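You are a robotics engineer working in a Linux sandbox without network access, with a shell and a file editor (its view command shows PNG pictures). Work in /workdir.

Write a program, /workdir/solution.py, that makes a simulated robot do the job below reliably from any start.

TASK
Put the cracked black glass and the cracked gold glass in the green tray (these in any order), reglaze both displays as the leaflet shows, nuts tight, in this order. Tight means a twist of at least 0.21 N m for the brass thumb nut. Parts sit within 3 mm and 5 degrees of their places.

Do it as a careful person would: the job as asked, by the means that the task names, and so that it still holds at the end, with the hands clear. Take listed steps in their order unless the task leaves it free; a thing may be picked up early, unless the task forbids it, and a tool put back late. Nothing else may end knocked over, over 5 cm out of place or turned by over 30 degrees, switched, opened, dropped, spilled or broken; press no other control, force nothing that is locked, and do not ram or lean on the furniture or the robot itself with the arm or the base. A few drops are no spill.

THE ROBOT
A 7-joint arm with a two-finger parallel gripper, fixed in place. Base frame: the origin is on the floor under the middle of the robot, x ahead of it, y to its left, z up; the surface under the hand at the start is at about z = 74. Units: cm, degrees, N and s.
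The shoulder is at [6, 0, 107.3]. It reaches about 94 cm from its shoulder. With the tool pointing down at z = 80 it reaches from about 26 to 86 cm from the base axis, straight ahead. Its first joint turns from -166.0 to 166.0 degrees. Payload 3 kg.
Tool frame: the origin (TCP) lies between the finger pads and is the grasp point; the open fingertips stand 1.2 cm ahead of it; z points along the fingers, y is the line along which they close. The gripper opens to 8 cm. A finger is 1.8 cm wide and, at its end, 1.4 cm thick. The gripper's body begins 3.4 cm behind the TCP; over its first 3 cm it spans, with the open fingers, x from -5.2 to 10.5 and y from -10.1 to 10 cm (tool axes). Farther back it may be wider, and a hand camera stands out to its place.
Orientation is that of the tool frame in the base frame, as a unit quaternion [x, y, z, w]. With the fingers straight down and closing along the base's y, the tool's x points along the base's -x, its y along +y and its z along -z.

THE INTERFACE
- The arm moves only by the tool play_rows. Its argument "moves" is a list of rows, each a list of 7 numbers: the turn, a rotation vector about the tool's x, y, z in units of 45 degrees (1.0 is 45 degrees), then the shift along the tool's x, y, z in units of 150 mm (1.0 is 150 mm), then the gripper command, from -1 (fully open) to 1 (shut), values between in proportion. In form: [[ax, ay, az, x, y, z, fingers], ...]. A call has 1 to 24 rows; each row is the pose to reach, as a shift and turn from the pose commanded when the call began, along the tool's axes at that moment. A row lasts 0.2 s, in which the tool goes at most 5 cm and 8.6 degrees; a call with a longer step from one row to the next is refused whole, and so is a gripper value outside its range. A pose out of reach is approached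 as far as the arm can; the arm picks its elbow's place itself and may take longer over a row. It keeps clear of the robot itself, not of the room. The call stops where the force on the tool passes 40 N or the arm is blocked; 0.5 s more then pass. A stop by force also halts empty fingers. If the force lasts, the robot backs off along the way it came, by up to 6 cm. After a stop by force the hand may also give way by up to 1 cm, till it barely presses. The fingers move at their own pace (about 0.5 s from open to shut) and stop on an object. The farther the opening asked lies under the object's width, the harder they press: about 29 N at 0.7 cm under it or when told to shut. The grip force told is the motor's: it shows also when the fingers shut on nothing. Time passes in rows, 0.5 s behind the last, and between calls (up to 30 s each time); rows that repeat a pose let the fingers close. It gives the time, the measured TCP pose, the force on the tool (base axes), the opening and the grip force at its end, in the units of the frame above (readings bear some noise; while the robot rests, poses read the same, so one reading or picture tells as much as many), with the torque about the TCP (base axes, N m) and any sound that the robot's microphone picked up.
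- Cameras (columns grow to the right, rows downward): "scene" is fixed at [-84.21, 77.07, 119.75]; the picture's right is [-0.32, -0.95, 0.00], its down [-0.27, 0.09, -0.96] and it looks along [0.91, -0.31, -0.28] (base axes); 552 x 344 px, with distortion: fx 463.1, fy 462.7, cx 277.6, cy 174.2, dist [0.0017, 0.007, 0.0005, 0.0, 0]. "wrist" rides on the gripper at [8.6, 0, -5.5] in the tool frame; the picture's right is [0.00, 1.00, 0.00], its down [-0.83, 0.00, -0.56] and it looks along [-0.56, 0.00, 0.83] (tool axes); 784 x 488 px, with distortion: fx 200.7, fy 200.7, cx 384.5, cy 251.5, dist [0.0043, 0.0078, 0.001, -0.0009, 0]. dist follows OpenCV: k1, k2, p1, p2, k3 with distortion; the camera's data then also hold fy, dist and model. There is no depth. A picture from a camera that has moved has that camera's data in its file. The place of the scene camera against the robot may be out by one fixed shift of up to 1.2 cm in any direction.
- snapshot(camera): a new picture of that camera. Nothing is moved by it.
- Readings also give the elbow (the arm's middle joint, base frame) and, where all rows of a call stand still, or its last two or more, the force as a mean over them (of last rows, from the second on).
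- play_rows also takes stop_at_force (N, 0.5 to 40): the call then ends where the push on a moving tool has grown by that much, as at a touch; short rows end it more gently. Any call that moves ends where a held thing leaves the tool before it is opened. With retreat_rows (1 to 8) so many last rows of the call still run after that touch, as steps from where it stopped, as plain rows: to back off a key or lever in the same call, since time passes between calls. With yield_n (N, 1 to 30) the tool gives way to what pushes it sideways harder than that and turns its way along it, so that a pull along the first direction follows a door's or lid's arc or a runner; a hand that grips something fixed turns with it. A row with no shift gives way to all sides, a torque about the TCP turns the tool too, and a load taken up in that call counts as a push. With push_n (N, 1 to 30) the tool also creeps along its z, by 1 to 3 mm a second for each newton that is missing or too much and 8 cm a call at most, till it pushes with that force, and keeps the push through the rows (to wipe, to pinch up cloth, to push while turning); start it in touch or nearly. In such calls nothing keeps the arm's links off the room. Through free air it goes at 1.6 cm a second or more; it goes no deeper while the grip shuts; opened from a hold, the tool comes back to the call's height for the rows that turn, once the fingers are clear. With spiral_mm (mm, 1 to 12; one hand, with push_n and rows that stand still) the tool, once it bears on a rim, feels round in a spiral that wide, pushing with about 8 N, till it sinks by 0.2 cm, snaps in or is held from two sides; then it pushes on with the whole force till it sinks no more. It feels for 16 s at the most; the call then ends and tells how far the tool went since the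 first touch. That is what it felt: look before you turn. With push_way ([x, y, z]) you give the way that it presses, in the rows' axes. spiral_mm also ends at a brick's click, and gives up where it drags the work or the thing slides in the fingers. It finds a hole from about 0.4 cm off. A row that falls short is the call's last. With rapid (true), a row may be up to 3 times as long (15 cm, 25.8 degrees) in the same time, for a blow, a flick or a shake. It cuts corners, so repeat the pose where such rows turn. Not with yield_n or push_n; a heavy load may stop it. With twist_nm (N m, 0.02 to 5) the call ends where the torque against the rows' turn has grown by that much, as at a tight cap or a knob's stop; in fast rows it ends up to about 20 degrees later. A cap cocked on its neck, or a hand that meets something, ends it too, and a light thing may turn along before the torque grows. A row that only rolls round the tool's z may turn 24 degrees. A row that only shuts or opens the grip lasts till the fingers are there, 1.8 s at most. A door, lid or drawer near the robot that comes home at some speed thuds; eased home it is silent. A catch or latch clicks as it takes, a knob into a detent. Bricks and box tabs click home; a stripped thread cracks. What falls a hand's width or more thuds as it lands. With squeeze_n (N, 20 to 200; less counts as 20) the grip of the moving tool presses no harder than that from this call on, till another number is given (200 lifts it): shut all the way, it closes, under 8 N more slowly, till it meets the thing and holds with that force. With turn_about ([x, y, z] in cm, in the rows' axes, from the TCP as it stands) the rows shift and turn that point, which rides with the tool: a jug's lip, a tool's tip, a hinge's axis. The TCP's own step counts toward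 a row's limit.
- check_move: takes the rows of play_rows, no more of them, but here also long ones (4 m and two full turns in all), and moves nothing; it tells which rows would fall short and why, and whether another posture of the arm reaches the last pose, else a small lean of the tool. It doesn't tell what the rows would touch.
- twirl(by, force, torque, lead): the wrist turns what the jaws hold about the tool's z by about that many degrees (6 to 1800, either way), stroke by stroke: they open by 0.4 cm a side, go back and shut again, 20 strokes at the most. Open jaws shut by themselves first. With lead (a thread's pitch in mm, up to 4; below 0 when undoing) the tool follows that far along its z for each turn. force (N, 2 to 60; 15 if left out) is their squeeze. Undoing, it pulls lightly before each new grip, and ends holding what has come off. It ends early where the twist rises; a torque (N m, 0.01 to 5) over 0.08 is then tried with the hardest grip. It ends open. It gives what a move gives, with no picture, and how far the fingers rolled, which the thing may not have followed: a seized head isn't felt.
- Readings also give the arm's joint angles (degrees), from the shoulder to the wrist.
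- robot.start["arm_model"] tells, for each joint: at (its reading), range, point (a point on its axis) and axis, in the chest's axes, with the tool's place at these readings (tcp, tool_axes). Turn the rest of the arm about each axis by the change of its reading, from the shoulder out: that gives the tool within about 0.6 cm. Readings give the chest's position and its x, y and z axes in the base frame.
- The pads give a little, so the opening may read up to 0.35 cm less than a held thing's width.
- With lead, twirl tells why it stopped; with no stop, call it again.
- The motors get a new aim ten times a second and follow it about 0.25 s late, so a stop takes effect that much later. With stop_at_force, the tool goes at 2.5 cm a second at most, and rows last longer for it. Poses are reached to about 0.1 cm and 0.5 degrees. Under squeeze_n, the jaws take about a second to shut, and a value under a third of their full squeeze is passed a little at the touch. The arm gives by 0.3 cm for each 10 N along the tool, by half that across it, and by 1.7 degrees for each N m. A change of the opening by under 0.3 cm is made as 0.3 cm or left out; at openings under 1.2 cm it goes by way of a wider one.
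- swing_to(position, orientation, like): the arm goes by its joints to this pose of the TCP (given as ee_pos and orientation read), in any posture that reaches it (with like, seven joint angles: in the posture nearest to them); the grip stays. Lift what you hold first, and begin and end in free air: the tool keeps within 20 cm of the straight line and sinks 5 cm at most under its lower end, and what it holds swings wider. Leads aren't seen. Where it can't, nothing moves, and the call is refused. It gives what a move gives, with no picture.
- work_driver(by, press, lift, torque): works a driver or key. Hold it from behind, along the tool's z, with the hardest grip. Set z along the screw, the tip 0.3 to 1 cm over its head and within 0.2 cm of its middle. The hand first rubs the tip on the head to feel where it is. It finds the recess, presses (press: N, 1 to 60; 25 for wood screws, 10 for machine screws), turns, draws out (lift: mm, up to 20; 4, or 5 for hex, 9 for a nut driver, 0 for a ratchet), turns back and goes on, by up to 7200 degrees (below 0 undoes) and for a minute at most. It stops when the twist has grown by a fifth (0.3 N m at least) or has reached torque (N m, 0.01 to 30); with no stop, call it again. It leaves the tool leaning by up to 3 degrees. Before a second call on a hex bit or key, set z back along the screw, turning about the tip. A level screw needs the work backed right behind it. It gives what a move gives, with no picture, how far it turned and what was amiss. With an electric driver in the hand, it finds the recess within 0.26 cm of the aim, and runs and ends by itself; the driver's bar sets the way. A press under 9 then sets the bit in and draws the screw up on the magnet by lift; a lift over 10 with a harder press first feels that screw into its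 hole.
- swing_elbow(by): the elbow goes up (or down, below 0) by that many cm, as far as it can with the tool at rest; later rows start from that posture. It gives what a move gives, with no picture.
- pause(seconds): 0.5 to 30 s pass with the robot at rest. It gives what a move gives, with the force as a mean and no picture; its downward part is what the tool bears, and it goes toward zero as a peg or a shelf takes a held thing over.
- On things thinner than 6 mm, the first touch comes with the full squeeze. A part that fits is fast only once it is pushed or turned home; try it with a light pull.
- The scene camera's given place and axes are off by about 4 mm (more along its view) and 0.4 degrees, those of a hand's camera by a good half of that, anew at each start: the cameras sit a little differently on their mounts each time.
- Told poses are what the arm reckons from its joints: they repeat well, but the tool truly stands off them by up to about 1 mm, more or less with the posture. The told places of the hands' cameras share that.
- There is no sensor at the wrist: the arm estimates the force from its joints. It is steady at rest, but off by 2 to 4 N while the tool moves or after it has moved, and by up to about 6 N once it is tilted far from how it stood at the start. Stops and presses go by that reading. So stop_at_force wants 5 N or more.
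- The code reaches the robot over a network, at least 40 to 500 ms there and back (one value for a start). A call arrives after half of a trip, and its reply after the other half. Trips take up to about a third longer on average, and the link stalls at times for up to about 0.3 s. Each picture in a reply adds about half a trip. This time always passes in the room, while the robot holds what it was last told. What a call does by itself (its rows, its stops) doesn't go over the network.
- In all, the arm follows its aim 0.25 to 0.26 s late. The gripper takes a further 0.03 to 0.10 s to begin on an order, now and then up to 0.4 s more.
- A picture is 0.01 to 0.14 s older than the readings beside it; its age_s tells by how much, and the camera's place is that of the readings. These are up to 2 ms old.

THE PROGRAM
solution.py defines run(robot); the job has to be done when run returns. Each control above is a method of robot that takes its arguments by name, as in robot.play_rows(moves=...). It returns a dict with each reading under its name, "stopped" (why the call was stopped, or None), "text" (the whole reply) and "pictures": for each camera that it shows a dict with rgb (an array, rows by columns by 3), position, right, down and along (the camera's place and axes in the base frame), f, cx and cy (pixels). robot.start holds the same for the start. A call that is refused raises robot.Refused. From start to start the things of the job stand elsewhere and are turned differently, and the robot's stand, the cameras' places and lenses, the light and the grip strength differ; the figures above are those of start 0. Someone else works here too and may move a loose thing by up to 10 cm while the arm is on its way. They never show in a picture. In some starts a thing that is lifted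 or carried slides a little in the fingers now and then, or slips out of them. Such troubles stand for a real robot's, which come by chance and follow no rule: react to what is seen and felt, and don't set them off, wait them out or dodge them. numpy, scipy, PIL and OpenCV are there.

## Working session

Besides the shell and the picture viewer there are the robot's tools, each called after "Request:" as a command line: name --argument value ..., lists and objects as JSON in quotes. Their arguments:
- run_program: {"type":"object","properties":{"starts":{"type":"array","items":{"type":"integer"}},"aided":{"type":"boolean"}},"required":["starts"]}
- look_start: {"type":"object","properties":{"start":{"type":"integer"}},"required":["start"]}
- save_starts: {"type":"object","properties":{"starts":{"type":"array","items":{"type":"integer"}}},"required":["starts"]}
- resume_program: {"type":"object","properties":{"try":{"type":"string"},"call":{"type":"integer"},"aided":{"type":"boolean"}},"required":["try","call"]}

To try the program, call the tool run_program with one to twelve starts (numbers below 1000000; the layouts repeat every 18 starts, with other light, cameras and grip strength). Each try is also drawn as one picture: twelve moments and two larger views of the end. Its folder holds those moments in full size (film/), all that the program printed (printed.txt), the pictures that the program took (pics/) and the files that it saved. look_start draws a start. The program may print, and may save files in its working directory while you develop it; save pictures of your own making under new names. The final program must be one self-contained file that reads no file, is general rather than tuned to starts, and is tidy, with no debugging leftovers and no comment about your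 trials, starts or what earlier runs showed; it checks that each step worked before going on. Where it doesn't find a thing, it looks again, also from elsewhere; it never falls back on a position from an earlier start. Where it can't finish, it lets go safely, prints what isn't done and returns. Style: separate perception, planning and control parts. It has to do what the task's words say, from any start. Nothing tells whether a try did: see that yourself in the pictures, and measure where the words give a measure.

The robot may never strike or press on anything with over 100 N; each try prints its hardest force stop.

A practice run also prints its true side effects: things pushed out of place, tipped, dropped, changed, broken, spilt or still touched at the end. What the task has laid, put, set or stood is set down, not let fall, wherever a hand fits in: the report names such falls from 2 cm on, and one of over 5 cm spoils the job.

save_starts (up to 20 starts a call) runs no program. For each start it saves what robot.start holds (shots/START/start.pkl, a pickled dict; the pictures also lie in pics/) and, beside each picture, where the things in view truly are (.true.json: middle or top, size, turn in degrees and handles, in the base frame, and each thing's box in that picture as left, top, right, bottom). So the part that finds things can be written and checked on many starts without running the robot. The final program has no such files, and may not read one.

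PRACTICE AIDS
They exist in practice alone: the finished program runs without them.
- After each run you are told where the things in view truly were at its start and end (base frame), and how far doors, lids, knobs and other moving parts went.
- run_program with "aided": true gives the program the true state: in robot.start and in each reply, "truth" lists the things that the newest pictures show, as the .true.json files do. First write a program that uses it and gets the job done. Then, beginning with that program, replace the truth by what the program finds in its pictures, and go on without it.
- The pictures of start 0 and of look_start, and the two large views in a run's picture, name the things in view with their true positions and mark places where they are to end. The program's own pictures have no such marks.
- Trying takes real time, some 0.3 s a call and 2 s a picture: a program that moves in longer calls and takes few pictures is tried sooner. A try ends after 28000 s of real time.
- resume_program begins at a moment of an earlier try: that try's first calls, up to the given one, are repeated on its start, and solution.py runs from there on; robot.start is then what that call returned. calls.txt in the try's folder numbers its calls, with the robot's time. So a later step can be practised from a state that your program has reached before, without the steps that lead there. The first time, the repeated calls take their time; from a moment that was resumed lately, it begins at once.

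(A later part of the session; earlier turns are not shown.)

```bash
cd /workdir && cat src/e_control.py
```

```text
# ============================================================================
# Control
# ============================================================================

class Unfinished(Exception):
    """A step of the job cannot be done."""


class Arm:
    """Moves the tool to poses in the base frame and takes pictures with its camera.

    Each move returns why the robot stopped early, or None.
    """
    WIDEST = 8.0

    def __init__(self, robot):
        self.robot = robot
        self.reading = robot.start
        self.kinematics = Kinematics(robot.start)
        self.calibration = Calibration()
        self.mount = np.linalg.solve(self.tool, camera_pose(robot.start["pictures"]["wrist"]))
        self.asked_opening = self.WIDEST

    @property
    def tool(self):
        turn = Rotation.from_quat(self.reading["orientation"]).as_rotvec(degrees=True)
        return motion(np.r_[self.reading["ee_pos"], turn])

    @property
    def opening(self):
        return self.reading["grip_width"]

    def play(self, poses, **options):
        fingers = 1 - 2 * self.asked_opening / self.WIDEST
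        origin = self.tool
        for first in range(0, len(poses), 24):
            batch = poses[first:first + 24]
            steps = [step_between(origin, p) for p in batch]
            rows = [[*map(float, s[3:] / 45), *map(float, s[:3] / 15), float(fingers)] for s in steps]
            self.reading = self.robot.play_rows(moves=rows, **options)
            if self.reading["stopped"]:
                return self.reading["stopped"]
            origin = batch[-1]
        return None

    def route(self, *targets, stride=4.5):
        return self.kinematics.path(self.tool, -self.reading["joint angles"][6], targets, stride)

    def move(self, *targets, stride=4.5):
        poses = self.route(*targets, stride=stride)
        return self.play(poses + poses[-1:] * 2)

    def travel(self, target, ceiling, stride=4.5):
        """Go up to the height `ceiling`, across, and gently down to a pose."""
        start = self.tool
        over = at_height(target, max(ceiling, target[2, 3]))
        if apart(start, target) < 1.5 and np.linalg.norm(step_between(start, target)[3:]) < 8:
            return self.move(at_height(target, max(start[2, 3], target[2, 3])), target, stride=1.5)
        stopped = self.move(at_height(start, max(ceiling, start[2, 3])), over, stride=stride)
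        return stopped or (self.move(target, stride=1.5) if over[2, 3] > target[2, 3] else None)

    def settle(self, target):
        """Take out what is left of the way to a pose, in hops too long for the motors to ignore."""
        for _ in range(3):
            error = step_between(self.tool, target)
            if np.linalg.norm(error[:3]) < 0.025 and np.linalg.norm(error[3:]) < 0.15:
                break
            stopped = self.move(raised(target, 0.3), raised(target, 0.3), target, stride=1.0)
            if stopped:
                return stopped
        return None

    def lower(self, target, force=7.0):
        """Go slowly to a pose just below; a touch ends the move."""
        start = self.tool
        step = step_between(start, target)
        count = max(1, int(np.linalg.norm(step[:3]) / 0.24))
        poses = [start @ motion(step * k / count) for k in range(1, count + 1)]
        return self.play(poses + [target] * 2, stop_at_force=force)

    def feel_way_down(self):
        """Press lightly and circle, till what is held finds its studs and sinks."""
        return self.play([self.tool] * 3, push_n=6, spiral_mm=3,
                         push_way=[float(-z) for z in self.tool[2, :3]])

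    def lift(self, height):
        return self.move(raised(self.tool, height), stride=1.0)

    def set_opening(self, opening):
        self.asked_opening = float(np.clip(opening, 0, self.WIDEST))
        return self.play([self.tool] * 3)

    def twirl(self, angle, squeeze, torque, pitch):
        self.reading = self.robot.twirl(by=float(angle), force=squeeze, torque=torque, lead=10 * pitch)
        self.asked_opening = self.opening
        return self.reading["stopped"]

    def resists_turning(self, squeeze):
        """Turn a many-sided thing; returns whether it stays while the jaws ride up over its corners."""
        start, opening, readings = self.tool, self.asked_opening, []
        self.asked_opening = 0.0
        self.play([start] * 8, squeeze_n=squeeze)
        for angle in range(5, 70, 5):
            readings.append(self.opening)
            self.play([start @ pose(yaw=angle)] * 3)
        self.set_opening(opening)
        self.move(start)
        return max(readings - np.minimum.accumulate(readings)) > 0.045

    def look(self):
        shot = self.robot.snapshot(camera="wrist")["pictures"]["wrist"]
        picture = Picture(shot, self.calibration, self.tool @ self.mount)
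        picture.cover_gripper(self.tool, self.opening)
        return picture


# How far a pose may be off, in the part's axes: lying where it was supplied, lying anyhow.
SUPPLIED = (0.5, 0.5, 0.04, 0.1, 0.1, 3.0)
ANYHOW = (0.5, 0.5, 0.3, 3.0, 3.0, 3.0)
CONVINCING = 0.5                  # the least merit of a sighting that is believed


class Bench:
    """What is known of the things on the bench; carries the camera round to find out."""
    # Tool poses in the mould's frame, as the arguments of tool_pose.
    CALIBRATION_VIEWS = [(0, 3, 14, 90), (-10, 4, 12, 90), (-3, 0, 11, 180), (-6, 0, 15, 180, 22),
                         (10, 4, 12, 90), (3, 0, 11, 5), (0, 7, 14, 90, 25),
                         (-5, 3, 13, 90, 0, 22), (5, 3, 13, 90, 0, -22)]
    SURVEYS = [[(28, -8, 24, 90), (0, -8, 24, 90), (-30, -8, 24, 90)],
               [(-36, 0, 20, 110), (-20, -14, 20, 70), (-12, 5, 20, 90),
                (12, 5, 20, 90), (16, -14, 20, 110), (28, 0, 20, 70)]]
    LOOSE_KINDS = (TRAY, NEW_GLASS, PAD, GOLD_GLASS, BAR, NUT, PLATE, BLACK_GLASS)

    def __init__(self, arm):
        self.arm = arm
        self.mould = None
        self.leaflets = []
        self.supports = []        # the pose and the faces of each that a part was taken from
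        self.parts = []

    @property
    def surface(self):
        return self.mould @ pose(z=-BASE_HEIGHT)

    def relief(self, without=None, floor=0.0):
        lying = [part for part in self.parts if part is not without and part.hold is None]
        bodies = ([(self.mould, MOULD.faces)] + [(leaflet, LEAFLET.faces) for leaflet in self.leaflets]
                  + [(part.pose, part.kind.faces) for part in lying] + self.supports)
        return Relief(bodies, self.surface[2, 3] + floor)

    @property
    def load(self):
        """The part in the hand, or None."""
        return next((part for part in self.parts if part.hold is not None), None)

    def go_to(self, target):
        """Bring the tool to a pose, over all that lies on the way, and no higher than that takes."""
        arm, load = self.arm, self.load
        riders = [finger_points(*sorted([arm.opening, arm.asked_opening])), HAND + [0, 0, 0.5]]
        if load:
            width, length, _ = load.kind.size
            riders.append(transform(load.hold, grid((-width / 2, width / 2), (-length / 2, length / 2), -0.6, 1.5)))
        relief, riders = self.relief(floor=TALLEST_PART), np.vstack(riders)
        route = [arm.tool, *arm.route(at_height(target, arm.tool[2, 3]), stride=1.5)]
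        room = min(relief.room(transform(tool, riders), 1.0) for tool in route)
        return arm.travel(target, arm.tool[2, 3] - room + (0.6 if load else 1.5), 3.0 if load else 4.5)

    def look(self):
        """A picture in which what the hand holds is disregarded."""
        picture, load = self.arm.look(), self.load
        if load:
            picture.cover(transform(self.arm.tool @ load.hold, load.kind.corners))
        return picture

    def view(self, tool):
        """A picture from a pose, or as near to it as the arm reaches."""
        inwards = (self.arm.kinematics.shoulder - tool[:3, 3]) * [1, 1, 0]
        for share in np.arange(0, 0.4, 0.03):
            nearer = pose(*share * inwards) @ tool
            if self.arm.kinematics.reaches(nearer):
                self.go_to(nearer)
                break
        return self.look()

    def find_mould(self):
        """Find the mould and calibrate the wrist camera on it."""
        for picture in self.distant_pictures():
            score, guess = search(MOULD, [picture], pose(30, 0, BENCH_HEIGHT + BASE_HEIGHT),
                                  (55, 80), count=1, scale=2.0)[0]
            if score < 0.3:
                continue
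            self.mould = guess
            self.arm.move(at_height(self.arm.tool, max(self.arm.tool[2, 3], guess[2, 3] + 24)))
            sightings = detect(MOULD, [self.view(guess @ tool_pose(0, 3, 22, 90))], guess, (10, 10),
                               (0, -3, 3), (1, 1, 1, 0.01, 0.01, 3))
            if not sightings or sightings[0].merit < 0.4:
                continue
            self.mould = levelled(sightings[0].pose)
            pictures = [self.view(self.mould @ tool_pose(*view)) for view in self.CALIBRATION_VIEWS]
            sighting = calibrate(self.arm.calibration, pictures, self.mould)
            if sighting.support > 0.6:
                self.mould = sighting.pose
                return
        raise Unfinished("the bonding mould was not found")

    def distant_pictures(self):
        yield self.arm.look()
        yield Picture(self.arm.robot.start["pictures"]["scene"], Calibration())
        for bearing in (30, -30, 80, -80):
            self.arm.travel(pose(yaw=bearing) @ tool_pose(42, 0, BENCH_HEIGHT + 34, 0), BENCH_HEIGHT + 34)
            yield self.arm.look()

    def take_stock(self):
        pictures = [self.view(self.mould @ tool_pose(*view)) for view in self.SURVEYS[0]]
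        matches = search(LEAFLET, pictures, self.surface @ pose(-15, 25), (70, 12),
                         turns=np.arange(-21, 22, 1.5), count=6, scale=2.0)
        for score, leaflet in matches:
            if score > 0.25 and all(apart(leaflet, other) > 36 for other in self.leaflets):
                self.leaflets.append(fit(LEAFLET, leaflet, pictures, (0.01, 0.5, 0.01, 0.01, 0.01, 2)).pose)
        for kind in self.LOOSE_KINDS:
            for sighting in self.recognise(kind, pictures, self.surface, (54, 33))[:kind.count]:
                self.parts.append(Part(kind, sighting.pose))

    def recognise(self, kind, pictures, area, extent, without=None, anyhow=False):
        """Sightings of a kind that no known part accounts for."""
        def accounts_for(part, sighting):
            return (part is not without and apart(sighting.pose, part.pose) < 0.6 * min(kind.size[:2])
                    and (part.kind is kind
                         or fit(part.kind, part.pose, pictures, SUPPLIED).merit > sighting.merit - 0.1))

        heights = {kind.height, 0.0, 0.5, 2.7, 3.5} if anyhow else {kind.height}
        sightings = detect(kind, pictures, area, extent, heights, ANYHOW if anyhow else SUPPLIED)
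        return [s for s in sightings if s.merit > CONVINCING and not any(accounts_for(p, s) for p in self.parts)]

    def look_for(self, kind, near=None, without=None):
        """The pose of a part of a kind; looks round the pose `near` first, then all over the bench."""
        searches = [([self.mould @ tool_pose(*view) for view in views], self.surface, (54, 33))
                    for views in self.SURVEYS]
        if near is not None:
            x, y, _ = np.linalg.solve(self.mould, near)[:3, 3]
            views = [self.mould @ tool_pose(np.clip(x, -45, 28) + side, np.clip(y - 2, -22, 10), 15, 90)
                     for side in (-4, 4)]
            searches.insert(0, (views, self.surface @ pose(x, y), (15, 15)))
        for views, area, extent in searches:
            pictures = [self.view(tool) for tool in views]
            sightings = [s for anyhow in sorted({False, kind.grip is not None})
                         for s in self.recognise(kind, pictures, area, extent, without, anyhow)]
            if sightings:
                best = max(sightings, key=lambda s: s.merit - 0.02 * min(apart(s.pose, area), 10))
                return next(s.pose for s in sightings
                            if apart(s.pose, best.pose) < 1 and s.merit > best.merit - 0.08)
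        raise Unfinished(f"the {kind.name} was not found")

    def add(self, kind, near=None):
        self.parts.append(Part(kind, self.look_for(kind, near)))
        return self.parts[-1]

    def find(self, kind, near):
        """The waiting part of a kind that lies nearest to a pose."""
        waiting = [p for p in self.parts if p.kind is kind and not p.placed]
        return min(waiting, key=lambda p: apart(p.pose, near)) if waiting else self.add(kind)

    def find_again(self, part):
        part.pose = self.look_for(part.kind, part.pose, part)

    def refresh(self, part, pictures):
        """Correct the pose of a part that is in view; returns by how much, or None if it is not there."""
        guess, spread = part.pose, ANYHOW
        if self.lies_as_supplied(part):
            guess, spread = at_height(levelled(guess), self.surface[2, 3] + part.kind.height), SUPPLIED
        sighting = fit(part.kind, guess, pictures, spread, (10, 6, 4, 2.5, 1.5))
        if sighting.merit < 0.8 * CONVINCING:
            return None
        change, part.pose = step_between(part.pose, sighting.pose), sighting.pose
        return np.linalg.norm(change[:3])

    def lies_as_supplied(self, part):
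        return (abs(part.pose[2, 3] - self.surface[2, 3] - part.kind.height) < 0.22
                and tilt_of(part.pose) < 1 and apart(part.pose, self.mould) > 10)


class Handler:
    """Picks parts up and sets them down, looking before and after each move that counts."""

    def __init__(self, arm, bench):
        self.arm, self.bench = arm, bench
        self.taken_at = None      # the pose of the part in the hand, and the tool's, as it was taken

    def transfer(self, part, seat):
        """Bring a part to its seat, from wherever it lies or falls."""
        for _ in range(8):
            if self.pick(part, seat) and self.place(part, seat):
                self.let_go(part)
                part.placed = self.check(part, seat)
            if not part.placed:
                self.put_back()
                self.bench.find_again(part)
                part.placed = seat.holds(part.kind, part.pose)
            if part.placed:
                return part
        raise Unfinished(f"the {part.kind.name} would not go into its place")

    def pick(self, part, seat):
        arm, bench, grip = self.arm, self.bench, part.kind.grip
        grasp, picture = self.approach(part, seat)
        if grasp is None:
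            return False
        tool = part.pose @ grasp.tool
        over = raised(tool, 0.5 + part.kind.size[2] - min(grip.tips, 0))
        if not (arm.move(over, stride=1.0) or arm.settle(over)):
            arm.lower(tool, force=10)
        change = bench.refresh(part, [picture, arm.look()])
        if change is None or change > 0.35 or arm.tool[2, 3] > tool[2, 3] + 0.45:
            part.misses.append(tool)
            arm.lift(4)
            return False
        arm.set_opening(grip.span - 0.8)
        if abs(arm.opening - grip.span) > 0.45:
            part.misses.append(tool)
            self.let_go(part)
            return False
        if bench.lies_as_supplied(part):
            bench.supports.append((part.pose, part.kind.support))
        self.taken_at = part.pose, arm.tool
        contact = arm.tool @ pose(z=0.8)
        part.hold = pose(z=0.8) @ motion([0, 0, 0, grasp.roll, 0, 0]) @ np.linalg.solve(contact, part.pose)
        part.hold[1, 3] = 0.0
        arm.lift(1)
        return self.holds(part)

    def approach(self, part, seat):
        """Bring the open fingers over a part; returns the grasp and the picture that confirms it."""
        arm, bench = self.arm, self.bench
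        for _ in range(4):
            grasp = self.plan(part, seat)
            arm.asked_opening = grasp.opening
            if bench.go_to(raised(part.pose @ grasp.tool, 3.5 - min(part.kind.grip.tips, 0))):
                part.misses.append(part.pose @ grasp.tool)
                break
            picture = arm.look()
            change = bench.refresh(part, [picture])
            if change is None:
                break
            if change < 0.3:
                return grasp, picture
        return None, None

    def plan(self, part, seat):
        grasp = plan_grasp(part, seat.poses(part.kind), self.bench.relief(part),
                           self.bench.mould[:3, 3], self.arm.kinematics)
        if grasp is None:
            raise Unfinished(f"the {part.kind.name} lies where the hand cannot take it")
        return grasp

    def holds(self, part):
        """Whether the part is still between the fingers; if not, it is taken to lie under them."""
        if part.hold is not None:
            part.pose = self.arm.tool @ part.hold
        if self.arm.opening < part.kind.grip.span - 0.5:
            part.hold = None
        return part.hold is not None

    def measure_hold(self, part):
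        """See how the part sits in the fingers now; returns whether it still does."""
        if not self.holds(part):
            return False
        tool = self.arm.tool
        contact = pose(*transform(tool, (0, 0, 0.4)), heading_of(tool))
        sighting = track(part.kind, part.pose, [self.arm.look()], contact)
        if sighting.merit > 0.6 * CONVINCING:
            part.hold, part.pose = np.linalg.solve(tool, sighting.pose), sighting.pose
        return True

    def carry(self, part, seat):
        """Bring the part in the hand over its seat; returns the pose it is to take there, or None."""
        arm, bench, kind = self.arm, self.bench, part.kind
        for _ in range(4):
            goal = choose_goal(part, seat.poses(kind), bench.relief(), arm.kinematics)
            if goal is None:
                return None
            bench.go_to(part.tool_for(goal, seat.guided + 2.0))
            if not self.measure_hold(part):
                return None
            change = bench.refresh(seat.host, [bench.look()]) if seat.host else 0.0
            if change is None:
                bench.find_again(seat.host)
            elif change < 0.5:
                return min(seat.poses(kind), key=lambda p: np.linalg.norm(step_between(p, goal)))
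        return None

    def place(self, part, seat):
        """Bring the part in the hand into its seat, or just over it; returns whether it is there."""
        arm = self.arm
        goal = self.carry(part, seat)
        if goal is None:
            return False
        caught = []
        for attempt in range(9):
            aim = goal @ pose(*nudge(attempt, caught))
            if not self.hover(part, aim, max(seat.guided, self.drop(part, aim)) + 0.3):
                return False
            drop = self.drop(part, aim)
            if drop > HIGHEST_RELEASE:
                return False
            arm.lower(part.tool_for(aim, drop))
            if seat.studded and self.holds(part) and part.pose[2, 3] > aim[2, 3] + drop + 0.2:
                arm.feel_way_down()
            if not self.measure_hold(part):
                return False
            if seat.holds(part.kind, part.pose, drop + 0.06):
                return True
            caught.append(np.linalg.solve(goal, part.pose))
            arm.lift(max(goal[2, 3] + seat.guided + 0.6 - part.pose[2, 3], 0.6))
        return False

    def drop(self, part, goal):
        """How far over its goal the part is when the fingers can go no lower."""
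        return release_height(self.bench.relief(), part.tool_for(goal), part.kind.grip.span)[0]

    def hover(self, part, goal, height):
        """Hold the part exactly over a pose, by what the camera sees of it."""
        self.arm.move(part.tool_for(goal, height), stride=1.0)
        for _ in range(3):
            if not self.measure_hold(part):
                return False
            target = part.tool_for(goal, height)
            correction = np.linalg.norm(step_between(self.arm.tool, target)[:3])
            self.arm.settle(target)
            if correction < 0.2:
                break
        return self.holds(part)

    def let_go(self, part):
        self.arm.set_opening(max(self.arm.opening, part.kind.grip.span + 2 * RELEASE_GAP))
        part.hold = None
        self.arm.lift(4)

    def put_back(self):
        """Set what is in the hand down where it was taken from."""
        part = self.bench.load
        if part is None or not self.holds(part):
            return
        origin, tool = self.taken_at
        shift = origin[:3, 3] - (tool @ part.hold)[:3, 3]
        tool = pose(*shift[:2]) @ tool
        self.bench.go_to(raised(tool, 2.5))
        self.arm.lower(tool)
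        self.holds(part)
        self.let_go(part)

    def check(self, part, seat):
        """Whether a part that was let go lies in its seat."""
        pictures = [self.arm.look()]
        for _ in range(2):
            sighting = fit(part.kind, at_height(part.pose, seat.pose[2, 3]), pictures, ANYHOW)
            if sighting.merit > 0.8 * CONVINCING and seat.holds(part.kind, sighting.pose):
                part.pose = sighting.pose
                return True
            self.arm.move(raised(self.arm.tool @ motion([1.5, 2.0, 0, 0, 0, 0]), 3))
            pictures.append(self.arm.look())
        return False
```

```bash
cd /workdir && cat src/f_job.py dev/trace.py dev/lg.py dev/st.py dev/sub.py
```

```text
# ============================================================================
# The job
# ============================================================================

DISPLAY_Z, GLASS_Z, PAD_Z, PLATE_Z = 0.58, 0.78, 0.98, 1.45
PLATE_TOP = PLATE_Z + 0.8
THREAD_START, THREAD_PITCH = STUD_TOP - 0.6, 0.125
TIGHTENING_TORQUE = 0.35          # N m; well over the 0.21 asked for, as the arm's sense of it is rough
RUNNING_SQUEEZE = 20              # N
TIGHTENING_SQUEEZE = 32           # N; the jaws ride over a nut's corners at about 0.012 N m for each N


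class Job:
    def __init__(self, robot):
        self.arm = Arm(robot)
        self.bench = Bench(self.arm)
        self.handler = Handler(self.arm, self.bench)
        self.rests, self.bars, self.nuts = [], [], []
        self.steps = [("find the mould and the parts", self.get_ready),
                      ("put the cracked glasses in the tray", self.scrap_glasses),
                      ("lay the displays on their beds", self.lay_displays),
                      ("set the guide bars on their dowels", self.set_bars),
                      ("lay the new glasses", self.lay_glasses),
                      ("lay the press pads", self.lay_pads),
                      ("set the press plate over the studs", self.set_plate),
                      ("put the nuts on the studs", self.start_nuts),
                      ("tighten the nuts", self.tighten_nuts)]

    def bring(self, kind, seat):
        return self.handler.transfer(self.bench.find(kind, seat.pose), seat)

    def get_ready(self):
        self.bench.find_mould()
        self.bench.take_stock()

    def scrap_glasses(self):
        bench = self.bench
        tray = bench.find(TRAY, bench.mould)
        for kind, x in ((GOLD_GLASS, 1.5), (BLACK_GLASS, -1.5)):
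            glass = bench.find(kind, bench.mould)
            self.rests.append(glass.pose)
            self.handler.transfer(glass, Seat(pose(x, 0, 0.6), 2.0, (1.5, 0.8, 8), tray, symmetry=180))

    def lay_displays(self):
        bench = self.bench
        for rest in self.rests:
            bench.add(DISPLAY, rest)
        for x in (BED_X, -BED_X):
            self.bring(DISPLAY, Seat(bench.mould @ pose(x, 0, DISPLAY_Z), PIN_TOP - DISPLAY_Z))

    def set_bars(self):
        self.bars = [self.bring(BAR, Seat(self.bench.mould @ pose(0, y, 0, yaw), DOWEL_TOP))
                     for y, yaw in ((-BAR_Y, 0), (BAR_Y, 180))]

    def pocket_seat(self, x, z):
        near, far = self.bars
        return Seat(pocket(near.pose, far.pose, x, self.bench.mould[2, 3] + z), BAR.size[2] - z)

    def lay_glasses(self):
        for x in (BED_X, -BED_X):
            self.bring(NEW_GLASS, self.pocket_seat(x, GLASS_Z))

    def lay_pads(self):
        for x in (BED_X, -BED_X):
            self.bring(PAD, self.pocket_seat(x, PAD_Z))

    def set_plate(self):
        self.bring(PLATE, Seat(self.bench.mould @ pose(z=PLATE_Z), STUD_TOP - PLATE_Z, studded=True))

    def start_nuts(self):
        for x in (STUD_X, -STUD_X):
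            seat = Seat(self.bench.mould @ pose(x, 0, THREAD_START), STUD_TOP - THREAD_START, (0.25, 0.25, 6),
                        studded=True)
            self.nuts.append(self.bring(NUT, seat))

    def turn_nut(self, angle, squeeze=RUNNING_SQUEEZE):
        return self.arm.twirl(angle, squeeze, TIGHTENING_TORQUE, THREAD_PITCH)

    def gap_under(self, nut):
        """Straddle a nut on its stud and see how far it stands over the plate."""
        arm, mould = self.arm, self.bench.mould
        x = np.sign(np.linalg.solve(mould, nut.pose)[0, 3]) * STUD_X
        stud = mould @ pose(x)
        if apart(arm.tool, stud) > 0.5:
            arm.asked_opening = NUT.grip.span + 1.4
            above = tool_pose(*stud[:2, 3], nut.pose[2, 3] + 3.5, 0)
            above = tool_pose(*above[:3, 3], arm.kinematics.bearing(above) + 40)
            self.bench.go_to(above)
        picture = arm.look()
        guesses = [at_height(stud, mould[2, 3] + z) @ pose(yaw=yaw)
                   for z in np.arange(PLATE_TOP, THREAD_START + 0.2, 0.3) for yaw in (0, 15)]
        sighting = max((fit(NUT, guess, [picture], (0.02, 0.02, 0.5, 0.3, 0.3, 8)) for guess in guesses),
                       key=lambda s: s.merit)
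        if sighting.merit > 0.6 * CONVINCING:
            nut.pose = sighting.pose
        tool = tool_pose(*stud[:2, 3], nut.pose[2, 3] + 0.45 + FINGERTIPS, heading_of(arm.tool))
        arm.settle(raised(tool, 0.5))
        arm.lower(tool)
        return nut.pose[2, 3] - mould[2, 3] - PLATE_TOP

    def tighten_nuts(self):
        """Run both nuts down to the plate, then tighten them by turns till neither gives any more."""
        for nut in self.nuts:
            for _ in range(8):
                way = self.gap_under(nut) - 0.05
                if way < 0.04 or self.turn_nut(min(360 * way / THREAD_PITCH, 900)):
                    break
        firm = 0
        for nut in self.nuts[::-1] * 9:
            self.gap_under(nut)
            self.turn_nut(150, TIGHTENING_SQUEEZE)
            self.gap_under(nut)
            firm = firm + 1 if self.arm.resists_turning(TIGHTENING_SQUEEZE) else 0
            if firm == 3:
                return
        raise Unfinished("the nuts do not come tight")

    def withdraw(self):
        self.handler.put_back()
        self.arm.lift(10)


def run(robot):
    job = Job(robot)
    for index, (_, step) in enumerate(job.steps):
        try:
            step()
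        except (Unfinished, robot.Refused) as trouble:
            print(f"Stopped: {trouble}. Not done: " + "; ".join(name for name, _ in job.steps[index:]) + ".")
            break
    else:
        print("Both displays are reglazed and the nuts are tight.")
    job.withdraw()


# ---- dev tracing (not part of the final program) ----
import pickle, sys, time as _time
np.set_printoptions(precision=2, suppress=True, linewidth=170)
LOG = []; _out = open('trace.txt', 'w'); _S = {}
def note(*a): print(*a, file=_out, flush=True)
def _where(n=2):
    f = sys._getframe(n); names = []
    while f and len(names) < 3:
        if f.f_code.co_name not in ('<listcomp>', '<genexpr>', '<lambda>', 'move', '_w'): names.append(f.f_code.co_name)
        f = f.f_back
    return '<'.join(names)
def _rel(P):
    M = _S['job'].bench.mould
    if M is None: M = np.eye(4)
    R = np.linalg.solve(M, P); r = step_between(levelled(R), R)
    return f'({R[0,3]:.2f} {R[1,3]:.2f} {R[2,3]:.2f} y{yaw_of(R):.1f} t{r[3]:.1f},{r[4]:.1f})'
class _Proxy:
    def __init__(s, r): s.r = r; s.start = r.start; s.Refused = r.Refused; s.n = 0
    def __getattr__(s, name):
        def _w(**k):
            s.n += 1; r = getattr(s.r, name)(**k)
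            if name == 'snapshot':
                a = _S['job'].arm; shot = r['pictures']['wrist']
                LOG.append(dict(label=_where(3), call=s.n, tool=a.tool, mount=a.mount, opening=a.opening, truth=r.get('truth') or [], fits=[], shot={k: v for k, v in shot.items() if k != 'rgb'}))
            elif name == 'twirl': note(f'  #{s.n} twirl {k["by"]:.0f} rolled {r.get("fingers rolled")} strokes {r.get("strokes")} z{r["ee_pos"][2]} q7 {r["joint angles"][6]} t{r["t"]}', r['stopped'] or '')
            elif 'spiral_mm' in k: note(f'  #{s.n} SPIRAL z{r["ee_pos"][2]} t{r["t"]}', r['stopped'], [l for l in r['text'].split('\n') if 'spiral' in l or 'touch' in l])
            elif r.get('stopped'): note(f'  #{s.n} STOP {_where(3)}: {r["stopped"][8:70]} F={r["wrist_force"]} w={r["grip_width"]}')
            elif 'short' in r['text']: note(f'  #{s.n} SHORT {_where(3)}', r['text'][-200:])
            return r
        return _w
def _wrapfit(fn):
    def _w(kind, guess, pictures, *a, **k):
        s = fn(kind, guess, pictures, *a, **k); c = sys._getframe(1).f_code.co_name
        if c not in ('track', '<listcomp>', '<genexpr>', 'detect', 'accounts_for'):
            d = step_between(guess, s.pose); LOG[-1]['fits'].append((kind.name, guess, s.pose, s.merit))
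            T = [t for t in LOG[-1]['truth'] if t['name'] == kind.name]; tr = ''
            if T: t = min(T, key=lambda t: np.hypot(*(np.array(t['centre'][:2]) - s.pose[:2, 3]))); tr = f' err{s.pose[:2,3]-t["centre"][:2]}'
            if c == 'measure_hold': tr += f' hold{np.linalg.solve(_S["job"].arm.tool, s.pose)[:3,3]}'
            note(f'  #{_S["robot"].n} {c[:12]:12s} {_rel(s.pose)} m{s.merit:.2f} moved {np.linalg.norm(d[:3]):.2f}/{np.linalg.norm(d[3:]):.1f}{tr}')
        return s
    return _w
fit = _wrapfit(fit); track = _wrapfit(track)
def _trace(cls, name, before=None, after=None):
    fn = getattr(cls, name)
    def _w(self, *a, **k):
        if before: note(before(self, *a, **k))
        r = fn(self, *a, **k)
        if after: note(after(self, r, *a, **k))
        return r
    setattr(cls, name, _w)
_trace(Handler, 'transfer', lambda s, p, *a: f'{p.kind.name} at {_rel(p.pose)} t={s.arm.reading["t"]} #{_S["robot"].n}')
_trace(Handler, 'approach', None, lambda s, r, *a: '  grasp ' + ('NONE' if r[0] is None else f'h{heading_of(r[0].tool):.0f} {transform(r[0].tool,(0,0,1.2))} lean {180-tilt_of(r[0].tool):.0f} open {r[0].opening:.1f}'))
_trace(Bench, 'look_for', lambda s, k, *a: f'  LOOK_FOR {k.name} #{_S["robot"].n}', lambda s, r, *a: f'   found {_rel(r)}')
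_trace(Handler, 'put_back', lambda s: f'  put_back holding={s.bench.load is not None}')
_trace(Bench, 'find_mould', None, lambda s, r: (LOG.append((s.mould, s.arm.calibration.values.copy())), f'mould {s.mould[:3,3]} {yaw_of(s.mould):.2f} cal {s.arm.calibration.values}')[1])
_trace(Bench, 'take_stock', None, lambda s, r: 'stock ' + ' '.join(p.kind.name.split()[-1] for p in s.parts) + ' leaflets ' + ' '.join(_rel(l) for l in s.leaflets))
_trace(Job, 'gap_under', None, lambda s, r, n: f'  #{_S["robot"].n} gap {r:.2f} {_rel(n.pose)}')
_rt = Arm.resists_turning
def _resists(arm, squeeze):
    seen = []; play = arm.play
    def spy(*a, **k): r = play(*a, **k); seen.append(f'{arm.reading["ft_torque"][2]*100:.0f}/{arm.opening*100-280:.0f}'); g.append(arm.reading['gripper_force']); return r
    g = []; arm.play = spy; r = _rt(arm, squeeze); del arm.play; note('  RESISTS', r, max(g), *seen); return r
Arm.resists_turning = _resists
_trace(Job, '__init__', lambda s, r: _S.update(job=s) or 'start')
_run = run
def run(robot):
    _S['robot'] = _Proxy(robot); t = _time.time()
    try: _run(_S['robot'])
    finally:
        note(f'real {_time.time()-t:.0f}s cpu {_time.process_time():.0f}s pictures {len(LOG)}'); pickle.dump(LOG, open('log.pkl', 'wb'))
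import pickle,glob,json,sys,time
from PIL import Image
exec(''.join(open(f).read() for f in sorted(glob.glob('/workdir/src/[a-f]_*.py'))))
np.set_printoptions(precision=2,suppress=True,linewidth=170)
def loadrun(run):
    d=glob.glob(f'/workdir/runs/{run}*')[0]
    L=pickle.load(open(d+'/log.pkl','rb')); cal=Calibration(); M=None
    fs=sorted((f for f in glob.glob(d+'/pics/*_wrist.png')),key=lambda f:int(f.split('/')[-1].split('_')[0]))
    E=[e for e in L if isinstance(e,dict)]; fs=fs[-len(E):]
    for e in L:
        if not isinstance(e,dict): M,cal.values=e[0],e[1].copy()
    for e,f in zip(E,fs): e['file']=f
    return M,cal,E
def pic(e,cal):
    p=Picture(dict(e['shot'],rgb=np.asarray(Image.open(e['file']).convert('RGB'))),cal,e['tool']@e['mount'] if 'mount' in e else None); p.cover_gripper(e['tool'],e['opening']); return p
def draw(p,items,crop=None,k=2,gain=1,gamma=1):
    im=cv2.resize(np.clip(255*(p.rgb*gain/255)**gamma,0,255).astype(np.uint8),None,fx=k,fy=k,interpolation=cv2.INTER_CUBIC)
    for pts,col in items:
        for u,v in (p.project(pts)+.5)*k-.5:
            if abs(u)<9000 and abs(v)<9000: cv2.circle(im,(int(u*16),int(v*16)),14,col,-1,cv2.LINE_AA,4)
    if crop: im=im[crop[1]*k:crop[3]*k,crop[0]*k:crop[2]*k]
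    return im
def save(ims,name='/tmp/a.png',cols=2):
    h=max(i.shape[0] for i in ims);w=max(i.shape[1] for i in ims);rows=-(-len(ims)//cols);O=np.zeros((h*rows,w*min(cols,len(ims)),3),np.uint8)
    for n,i in enumerate(ims): O[(n//cols)*h:(n//cols)*h+i.shape[0],(n%cols)*w:(n%cols)*w+i.shape[1]]=i
    Image.fromarray(O).save(name)
def true(e,name,near=None):
    L=[pose(*t['centre'][:2],t['foot_top_z'][0],t['yaw']+180*('guide bar' in name)) for t in e['truth'] if t['name']==name]
    return L if near is None else min(L,key=lambda P:apart(P,near))
def overlay(p,kind,P,crop=None,k=2,gamma=.75):
    m=find_edges(p,kind.edges,P,1.5); pts=transform(P,m[0]); e=np.full(len(pts),9.); e[m[3]]=misfit(p,P,m)
    if crop is None:
        px=p.project(transform(P,kind.edges[:,:3])); a=np.clip(px.min(0)-15,0,[784,488]).astype(int); b=np.clip(px.max(0)+15,0,[784,488]).astype(int); crop=(*a,*b)
    return draw(p,[(pts[abs(e)<.45],(0,255,0)),(pts[(abs(e)>=.45)&(abs(e)<.9)],(0,160,255)),(pts[abs(e)>=.9],(255,0,0))],crop,k,1,gamma)
def strip(ims,name='/tmp/a.png',width=1900):
    rows=[[]]
    for i in ims:
        if sum(j.shape[1] for j in rows[-1])+i.shape[1]>width and rows[-1]: rows.append([])
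        rows[-1].append(i)
    O=np.zeros((sum(max(i.shape[0] for i in r) for r in rows),max(sum(i.shape[1] for i in r) for r in rows),3),np.uint8); y=0
    for r in rows:
        x=0
        for i in r: O[y:y+i.shape[0],x:x+i.shape[1]]=i; x+=i.shape[1]
        y+=max(i.shape[0] for i in r)
    Image.fromarray(O).save(name)
# per-run digest: for each transfer, events worth knowing
import sys,re,glob
for d in sorted(sum((glob.glob(f'/workdir/runs/{a}*') for a in sys.argv[1:]),[]),key=lambda d:(d.split('/')[-1][:3],int(d.split('start')[-1]))):
    try: L=open(d+'/trace.txt').read().split('\n')
    except OSError: continue
    out=[];cur=None
    for l in L:
        m=re.match(r'(\w[\w ]+) at \(',l)
        if m: cur=dict(n=m[1].split()[-2][:3]+m[1].split()[-1][:2],ev='',z=None); out.append(cur); continue
        if cur is None: continue
        if 'grasp h' in l:
            cur['z']=None; g=re.search(r'(-?[\d.]+) *\] lean (\d+)',l); cur['ev']+='g'+(f'L{g[2]}' if g[2]!='0' else '')
        if 'grasp NONE' in l: cur['ev']+='N'
        if 'left the tool' in l: cur['ev']+='[DROP]'
        elif 'STOP' in l: cur['ev']+='[40N]' if 'limit' in l else 's'
        if 'SPIRAL' in l: cur['ev']+='@'
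        if 'SHORT' in l: cur['ev']+='[short]'
        if 'put_back holding=True' in l: cur['ev']+='P'
        if 'LOOK_FOR' in l and 'display' not in l or 'LOOK_FOR' in l and 'bar' in cur['n']: cur['ev']+='F'
        m=re.search(r'hold\[(.*)\]',l)
        if m:
            z=float(m[1].split()[2]); cur['ev']+='.'
            if cur['z'] is not None and abs(z-cur['z'])>.2: cur['ev']+=f'({z-cur["z"]:+.1f})'
            cur['z']=z
    print(d.split('/')[-1],' '.join(o['n']+':'+o['ev'].replace('g...','',1) for o in out if o['ev']!='g...'),L[-2][:12])
def sub(path, *pairs):
    s=open('/workdir/'+path).read()
    for a,b in pairs:
        if isinstance(a,tuple):
            i=s.index(a[0]); j=s.index(a[1],i) if a[1] else len(s); assert s.count(a[0])==1,(path,a); s=s[:i]+b+s[j:]; continue
        assert s.count(a)==1,(path,a,s.count(a))
        s=s.replace(a,b)
    open('/workdir/'+path,'w').write(s)
```

```bash
cd /workdir && python3 dev/st.py 029; ls runs/029_start124 runs/029_start124/film; tail -30 runs/029_start124/trace.txt; cat runs/029_start124/printed.txt | tail -5
```

```text
029_start108 guiba:g[DROP]F thunu:g..s. thunu:[short][short] real 1295s c
029_start109 whigl:g..s..s..s...F prepa:gL12...F thunu:g..s. thunu:g..s.[short][short] real 1411s c
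029_start111 blagl:(+0.2) whigl:g[DROP]F real 279s cp
029_start113 whigl:g..s... thunu:g..s@. thunu:g..s@..s@..s@..s@..s@..s@..s@..s@..s@.PsFg..s@..s@..s@..s@..s@..s@..s@..s@..s@.PFg..s@..s@..s@..s@..s@..s@..s@..s@..s@.PsFNFg..s@..s@..s@..s@..s@.(-0.2).s@..@..s@.(+0.6)..F real 2581s c
029_start114 prepa:gL6... thunu:g..s. thunu:gL18...[short][short][short][short][short][short][short][short][short] real 1344s c
029_start115 guiba:gL4... whigl:g..s. prepl:g..s@. thunu:[short][short] real 1320s c
029_start117 thunu:g..s. thunu:g..s.[short][short] real 1214s c
029_start119 golgl:gL6... guiba:gL4... whigl:g..s....s..s... whigl:.s....s... thunu:g..s. thunu:[short][short][short] real 1297s c
029_start121 guiba:gL13... prepl:g..s@. thunu:g..s@. thunu:g..s@.[short][short][short][short][short][short][short][short][short][short][short]s[short][short][short]s[short][short][short][short][short][short][short][short][short][short][short][short] real 1942s c
029_start122 guiba:g[DROP]F whigl:g..s... thunu:g..s. thunu:g..s@.[short][DROP] real 1132s c
029_start123 whigl:g..s..s..s... prepa:gL18... prepl:NFgL12... thunu:g..s. thunu:g..s. real 1289s c
029_start124 guiba:g[DROP]FNFgFgF real 303s cp
runs/029_start124:
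calls.txt
film
film.png
log.pkl
pics
printed.txt
solution.py
trace.txt

runs/029_start124/film:
00_0s.png
01_20s.png
02_50s.png
03_72s.png
04_88s.png
05_108s.png
06_141s.png
07_168s.png
08_201s.png
09_236s.png
10_299s.png
11_345s.png
  #120 measure_hold (-4.27 -0.06 2.66 y0.3 t0.1,-0.3) m0.88 moved 0.03/0.2 err[-0.12 -0.  ] hold[1.98 0.03 0.41]
  #122 measure_hold (-4.15 0.01 1.27 y-0.1 t-0.2,0.2) m0.88 moved 0.00/0.1 err[-0.09 -0.04] hold[1.98 0.03 0.41]
  #127 measure_hold (-4.27 -0.00 0.94 y-0.1 t0.3,0.6) m0.86 moved 0.00/0.1 err[-0.08 -0.06] hold[1.98 0.02 0.4 ]
  #130 check        (-4.25 -0.01 0.61 y-0.2 t-0.0,-0.4) m0.75 moved 0.04/1.1 err[-0.08 -0.08]
black guide bar at (3.68 -13.24 -2.00 y5.2 t-0.0,0.0) t=202.9 #130
  #133 refresh      (3.69 -13.27 -2.02 y5.0 t-0.0,-0.1) m0.91 moved 0.04/0.2 err[-0.09 -0.08]
  grasp h180 [0.  0.  0.4] lean 0 open 3.8
  #139 refresh      (3.67 -13.28 -2.03 y5.0 t-0.0,-0.1) m0.87 moved 0.03/0.1 err[-0.11 -0.08]
  #142 STOP travel<go_to<carry: in row 4: the held thing left the tool; the commanded pose is  F=[-0.2, -0.6, -0.7] w=1.6
  put_back holding=False
  LOOK_FOR black guide bar #142
   found (3.81 -12.71 -1.25 y14.8 t2.2,-0.4)
  #149 refresh      (3.81 -12.78 -1.08 y17.3 t2.6,-2.1) m0.12 moved 0.19/3.1 err[ 6.94 -0.32]
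  grasp NONE
  put_back holding=False
  LOOK_FOR black guide bar #149
   found (-1.54 -17.20 -1.57 y16.0 t-0.8,3.2)
  #156 refresh      (-1.58 -17.05 -1.47 y14.9 t-1.5,2.2) m0.52 moved 0.18/1.6 err[0.11 0.45]
  grasp h180 [-0.   0.   0.4] lean 0 open 3.8
  #162 refresh      (-1.62 -17.09 -1.58 y15.1 t-2.9,2.6) m0.39 moved 0.12/1.5 err[0.05 0.45]
  put_back holding=False
  LOOK_FOR black guide bar #163
   found (-1.39 -17.25 -1.51 y13.8 t0.7,-2.5)
  #170 refresh      (-1.43 -17.00 -1.53 y15.0 t0.5,-2.2) m0.55 moved 0.25/1.2 err[0.25 0.39]
  grasp h180 [ 0.  -0.   0.4] lean 0 open 3.8
  #176 refresh      (-1.47 -16.98 -1.62 y15.0 t0.9,0.3) m0.46 moved 0.09/2.5 err[0.23 0.43]
  put_back holding=False
  LOOK_FOR black guide bar #179
  put_back holding=False
real 303s cpu 31s pictures 69
Stopped: the black guide bar was not found. Not done: set the guide bars on their dowels; lay the new glasses; lay the press pads; set the press plate over the studs; put the nuts on the studs; tighten the nuts.
```

```bash
cd /workdir && sed -n '/clear press plate/,$p' runs/029_start113/trace.txt | head -70; cat runs/029_start113/printed.txt | tail -5
```

```text
clear press plate at (32.50 14.14 -2.05 y97.1 t0.2,-0.1) t=532.5 #283
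  #286 refresh      (32.63 14.44 -2.03 y96.7 t-0.1,0.0) m0.73 moved 0.32/0.4 err[ 0.   -0.05]
  #288 refresh      (32.62 14.45 -2.02 y96.8 t-0.1,0.0) m0.70 moved 0.03/0.1 err[ 0.01 -0.03]
  grasp h-60 [ 0.  -0.   1.5] lean 0 open 4.2
  #294 refresh      (32.61 14.45 -2.01 y96.7 t-0.1,0.1) m0.74 moved 0.01/0.1 err[ 0.01 -0.03]
  #298 measure_hold (0.01 -0.02 5.61 y180.0 t0.1,-0.2) m0.75 moved 0.03/0.4 err[ 0.03 -0.09] hold[0.01 0.01 2.76]
  #300 measure_hold (0.03 -0.01 3.95 y-179.7 t0.0,-0.1) m0.80 moved 0.01/0.1 err[0.04 0.01] hold[0.01 0.01 2.77]
  #305 measure_hold (-0.02 -0.02 1.48 y-179.5 t0.2,0.2) m0.78 moved 0.03/0.7 err[ 0.01 -0.07] hold[ 0.03 -0.    2.77]
  #308 check        (0.00 0.00 1.42 y-179.5 t0.1,-0.2) m0.86 moved 0.05/0.5 err[ 0.04 -0.07]
brass thumb nut at (26.85 -19.12 -2.05 y6.7 t0.0,0.0) t=581.8 #308
  #312 refresh      (26.87 -19.05 -2.01 y6.8 t0.0,-0.0) m0.78 moved 0.07/0.1 err[-0.07  0.06]
  grasp h-45 [-0.    0.    0.25] lean 0 open 4.3
  #318 refresh      (26.87 -19.05 -2.01 y6.7 t0.0,0.0) m0.81 moved 0.01/0.2 err[-0.06  0.06]
  #323 measure_hold (9.74 0.03 5.58 y150.3 t0.5,0.6) m0.92 moved 0.01/0.7 err[-0.07 -0.03] hold[ 0.02 -0.    1.48]
  #325 measure_hold (9.76 -0.04 3.91 y151.0 t0.2,-0.1) m0.84 moved 0.00/0.6 err[-0.1 -0.1] hold[ 0.02 -0.    1.48]
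  #329 STOP lower<place<transfer: in row 4: the force on the tool changed by as much as was aske F=[1.0, 1.0, 1.0] w=2.85
  #330 SPIRAL z80.55 t643.3 stopped in row 3: it sank and bears again, or is held from two sides; the commanded pose is now the measured one ['the tool went since the first touch: [-0.03, -0.05, -0.02]']
  #331 measure_hold (9.82 -0.05 3.00 y150.2 t0.1,0.0) m0.84 moved 0.01/0.8 err[ 0.04 -0.05] hold[ 0.03 -0.01  1.48]
  #334 check        (9.82 0.02 2.95 y150.9 t0.2,0.1) m1.00 moved 0.12/0.8 err[ 0.08 -0.  ]
brass thumb nut at (40.32 -8.96 -2.04 y11.6 t0.0,0.0) t=648.4 #334
  #337 refresh      (40.36 -8.90 -1.99 y10.7 t-0.0,0.0) m0.92 moved 0.07/0.8 err[-0.05 -0.01]
  grasp h-30 [-0.   -0.    0.25] lean 0 open 4.3
  #343 refresh      (40.34 -8.91 -2.00 y9.6 t-0.0,-0.0) m0.81 moved 0.02/1.1 err[-0.07 -0.01]
  #349 measure_hold (-9.86 0.04 5.37 y149.7 t0.1,0.1) m0.72 moved 0.25/0.5 err[-0.   -0.06] hold[-0.   -0.    1.74]
  #351 measure_hold (-9.71 -0.04 3.96 y149.6 t-0.0,0.3) m0.86 moved 0.01/0.2 err[-0.06 -0.12] hold[-0.   -0.01  1.74]
  #355 STOP lower<place<transfer: in row 3: the force on the tool changed by as much as was aske F=[0.9, 0.5, 2.9] w=2.85
  #356 SPIRAL z80.81 t706.5 stopped in row 3: it sank and bears again, or is held from two sides; the commanded pose is now the measured one ['the tool went since the first touch: [-0.15, -0.2, -0.02]']
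  #357 measure_hold (-9.72 -0.35 3.06 y149.7 t1.5,2.2) m0.88 moved 0.11/3.6 err[-0.08 -0.14] hold[ 0.08 -0.01  1.68]
  #360 measure_hold (-9.89 0.04 3.94 y150.0 t-1.0,-1.0) m0.88 moved 0.04/1.5 err[-0.03 -0.04] hold[ 0.05 -0.02  1.71]
  #364 STOP lower<place<transfer: in row 3: the force on the tool changed by as much as was aske F=[0.9, 0.4, 2.5] w=2.85
  #365 SPIRAL z80.79 t725.8 stopped in row 3: it sank and bears again, or is held from two sides; the commanded pose is now the measured one ['the tool went since the first touch: [-0.27, -0.37, -0.68]']
  #366 measure_hold (-9.74 -0.35 3.01 y150.2 t0.1,0.4) m0.86 moved 0.01/0.4 err[-0.   -0.02] hold[ 0.06 -0.02  1.7 ]
  #369 measure_hold (-9.85 0.06 3.85 y150.5 t-0.1,-0.3) m0.76 moved 0.01/0.4 err[ 0.02 -0.05] hold[ 0.05 -0.02  1.71]
  #373 STOP lower<place<transfer: in row 3: the force on the tool changed by as much as was aske F=[0.6, 0.7, 1.9] w=2.85
  #374 SPIRAL z81.45 t755.2 None ['the tool went since the first touch: [-0.18, -0.22, -0.01]']
  #375 measure_hold (-9.78 -0.26 3.69 y149.3 t1.1,2.9) m0.95 moved 0.08/3.2 err[ 0.04 -0.13] hold[ 0.12 -0.03  1.68]
  #378 measure_hold (-9.94 0.14 3.98 y150.2 t-0.7,-0.8) m0.80 moved 0.03/1.1 err[ 0.01 -0.03] hold[ 0.1  -0.03  1.69]
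  #382 STOP lower<place<transfer: in row 3: the force on the tool changed by as much as was aske F=[0.2, 0.3, 2.4] w=2.85
  #383 SPIRAL z81.45 t784.2 None ['the tool went since the first touch: [-0.18, -0.22, -0.02]']
  #384 measure_hold (-9.89 -0.15 3.69 y150.0 t0.4,0.6) m0.76 moved 0.02/1.0 err[ 0.04 -0.07] hold[ 0.11 -0.03  1.68]
  #387 measure_hold (-9.76 0.09 3.99 y150.0 t-0.0,0.1) m0.72 moved 0.01/0.2 err[-0.   -0.09] hold[ 0.12 -0.04  1.68]
  #391 STOP lower<place<transfer: in row 3: the force on the tool changed by as much as was aske F=[0.5, 0.1, 3.4] w=2.85
  #392 SPIRAL z81.42 t813.9 None ['the tool went since the first touch: [-0.17, -0.23, 0.0]']
  #393 measure_hold (-9.70 -0.24 3.67 y148.7 t-0.0,0.5) m0.79 moved 0.02/0.7 err[ 0.   -0.07] hold[ 0.13 -0.04  1.67]
  #396 measure_hold (-9.86 0.04 3.89 y149.7 t0.3,0.5) m0.72 moved 0.00/0.4 err[-0.01 -0.06] hold[ 0.14 -0.04  1.67]
  #400 STOP lower<place<transfer: in row 3: the force on the tool changed by as much as was aske F=[0.4, 0.2, 1.3] w=2.85
  #401 SPIRAL z81.45 t843.0 None ['the tool went since the first touch: [-0.06, -0.27, 0.0]']
  #402 measure_hold (-9.74 -0.20 3.71 y149.9 t0.0,0.5) m0.76 moved 0.01/0.5 err[ 0.01 -0.12] hold[ 0.15 -0.04  1.66]
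  #405 measure_hold (-9.85 0.10 3.94 y150.0 t0.1,0.2) m0.72 moved 0.01/0.5 err[ 0.04 -0.03] hold[ 0.15 -0.04  1.66]
  #409 STOP lower<place<transfer: in row 3: the force on the tool changed by as much as was aske F=[-1.0, 0.1, 2.8] w=2.85
  #410 SPIRAL z81.41 t872.5 None ['the tool went since the first touch: [-0.21, 0.17, 0.0]']
  #411 measure_hold (-10.15 0.09 3.68 y149.1 t0.6,1.0) m0.77 moved 0.03/1.1 err[ 0.02 -0.12] hold[ 0.17 -0.04  1.64]
  #414 measure_hold (-9.96 0.13 3.97 y149.7 t-0.1,0.4) m0.77 moved 0.01/0.5 err[-0.01 -0.12] hold[ 0.18 -0.04  1.64]
  #418 STOP lower<place<transfer: in row 3: the force on the tool changed by as much as was aske F=[-0.9, -0.1, 3.2] w=2.85
  #419 SPIRAL z81.42 t901.8 None ['the tool went since the first touch: [-0.2, -0.19, -0.01]']
  #420 measure_hold (-9.97 -0.20 3.70 y149.1 t0.1,0.6) m0.80 moved 0.02/0.7 err[ 0.05 -0.16] hold[ 0.19 -0.04  1.64]
  #423 measure_hold (-9.77 0.11 3.93 y149.9 t0.2,0.4) m0.80 moved 0.01/0.3 err[ 0.01 -0.08] hold[ 0.2  -0.04  1.63]
  #427 STOP lower<place<transfer: in row 3: the force on the tool changed by as much as was aske F=[-0.5, -0.2, 3.5] w=2.85
  #428 SPIRAL z81.39 t930.8 None ['the tool went since the first touch: [-0.17, 0.18, -0.01]']
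  #429 measure_hold (-10.05 0.15 3.68 y149.3 t0.6,0.4) m0.73 moved 0.02/0.7 err[ 0.04 -0.05] hold[ 0.21 -0.04  1.63]
  put_back holding=True
  #434 STOP lower<put_back<transfer: in row 10: the force on the tool changed by as much as was ask F=[-0.9, 0.6, 3.0] w=2.85
  LOOK_FOR brass thumb nut #436
   found (40.13 -8.78 -2.00 y6.6 t-0.0,0.0)
  #443 refresh      (40.09 -8.75 -1.99 y7.5 t0.0,-0.0) m0.89 moved 0.05/0.8 err[-0.03 -0.02]
  grasp h-15 [ 0.   -0.    0.25] lean 0 open 4.3
  #449 refresh      (40.09 -8.75 -2.01 y8.7 t-0.0,-0.0) m0.76 moved 0.01/1.2 err[-0.03 -0.02]
  #455 measure_hold (-9.76 0.02 5.64 y151.1 t0.3,0.7) m0.73 moved 0.01/0.9 err[ 0.05 -0.04] hold[ 0.08 -0.    1.45]
  #457 measure_hold (-9.76 -0.04 3.92 y150.4 t0.1,0.3) m0.78 moved 0.01/0.7 err[ 0.   -0.09] hold[ 0.09 -0.    1.46]
  #461 STOP lower<place<transfer: in row 3: the force on the tool changed by as much as was aske F=[-0.2, -0.3, 4.0] w=2.91
Stopped: the brass thumb nut was not found. Not done: put the nuts on the studs; tighten the nuts.
```

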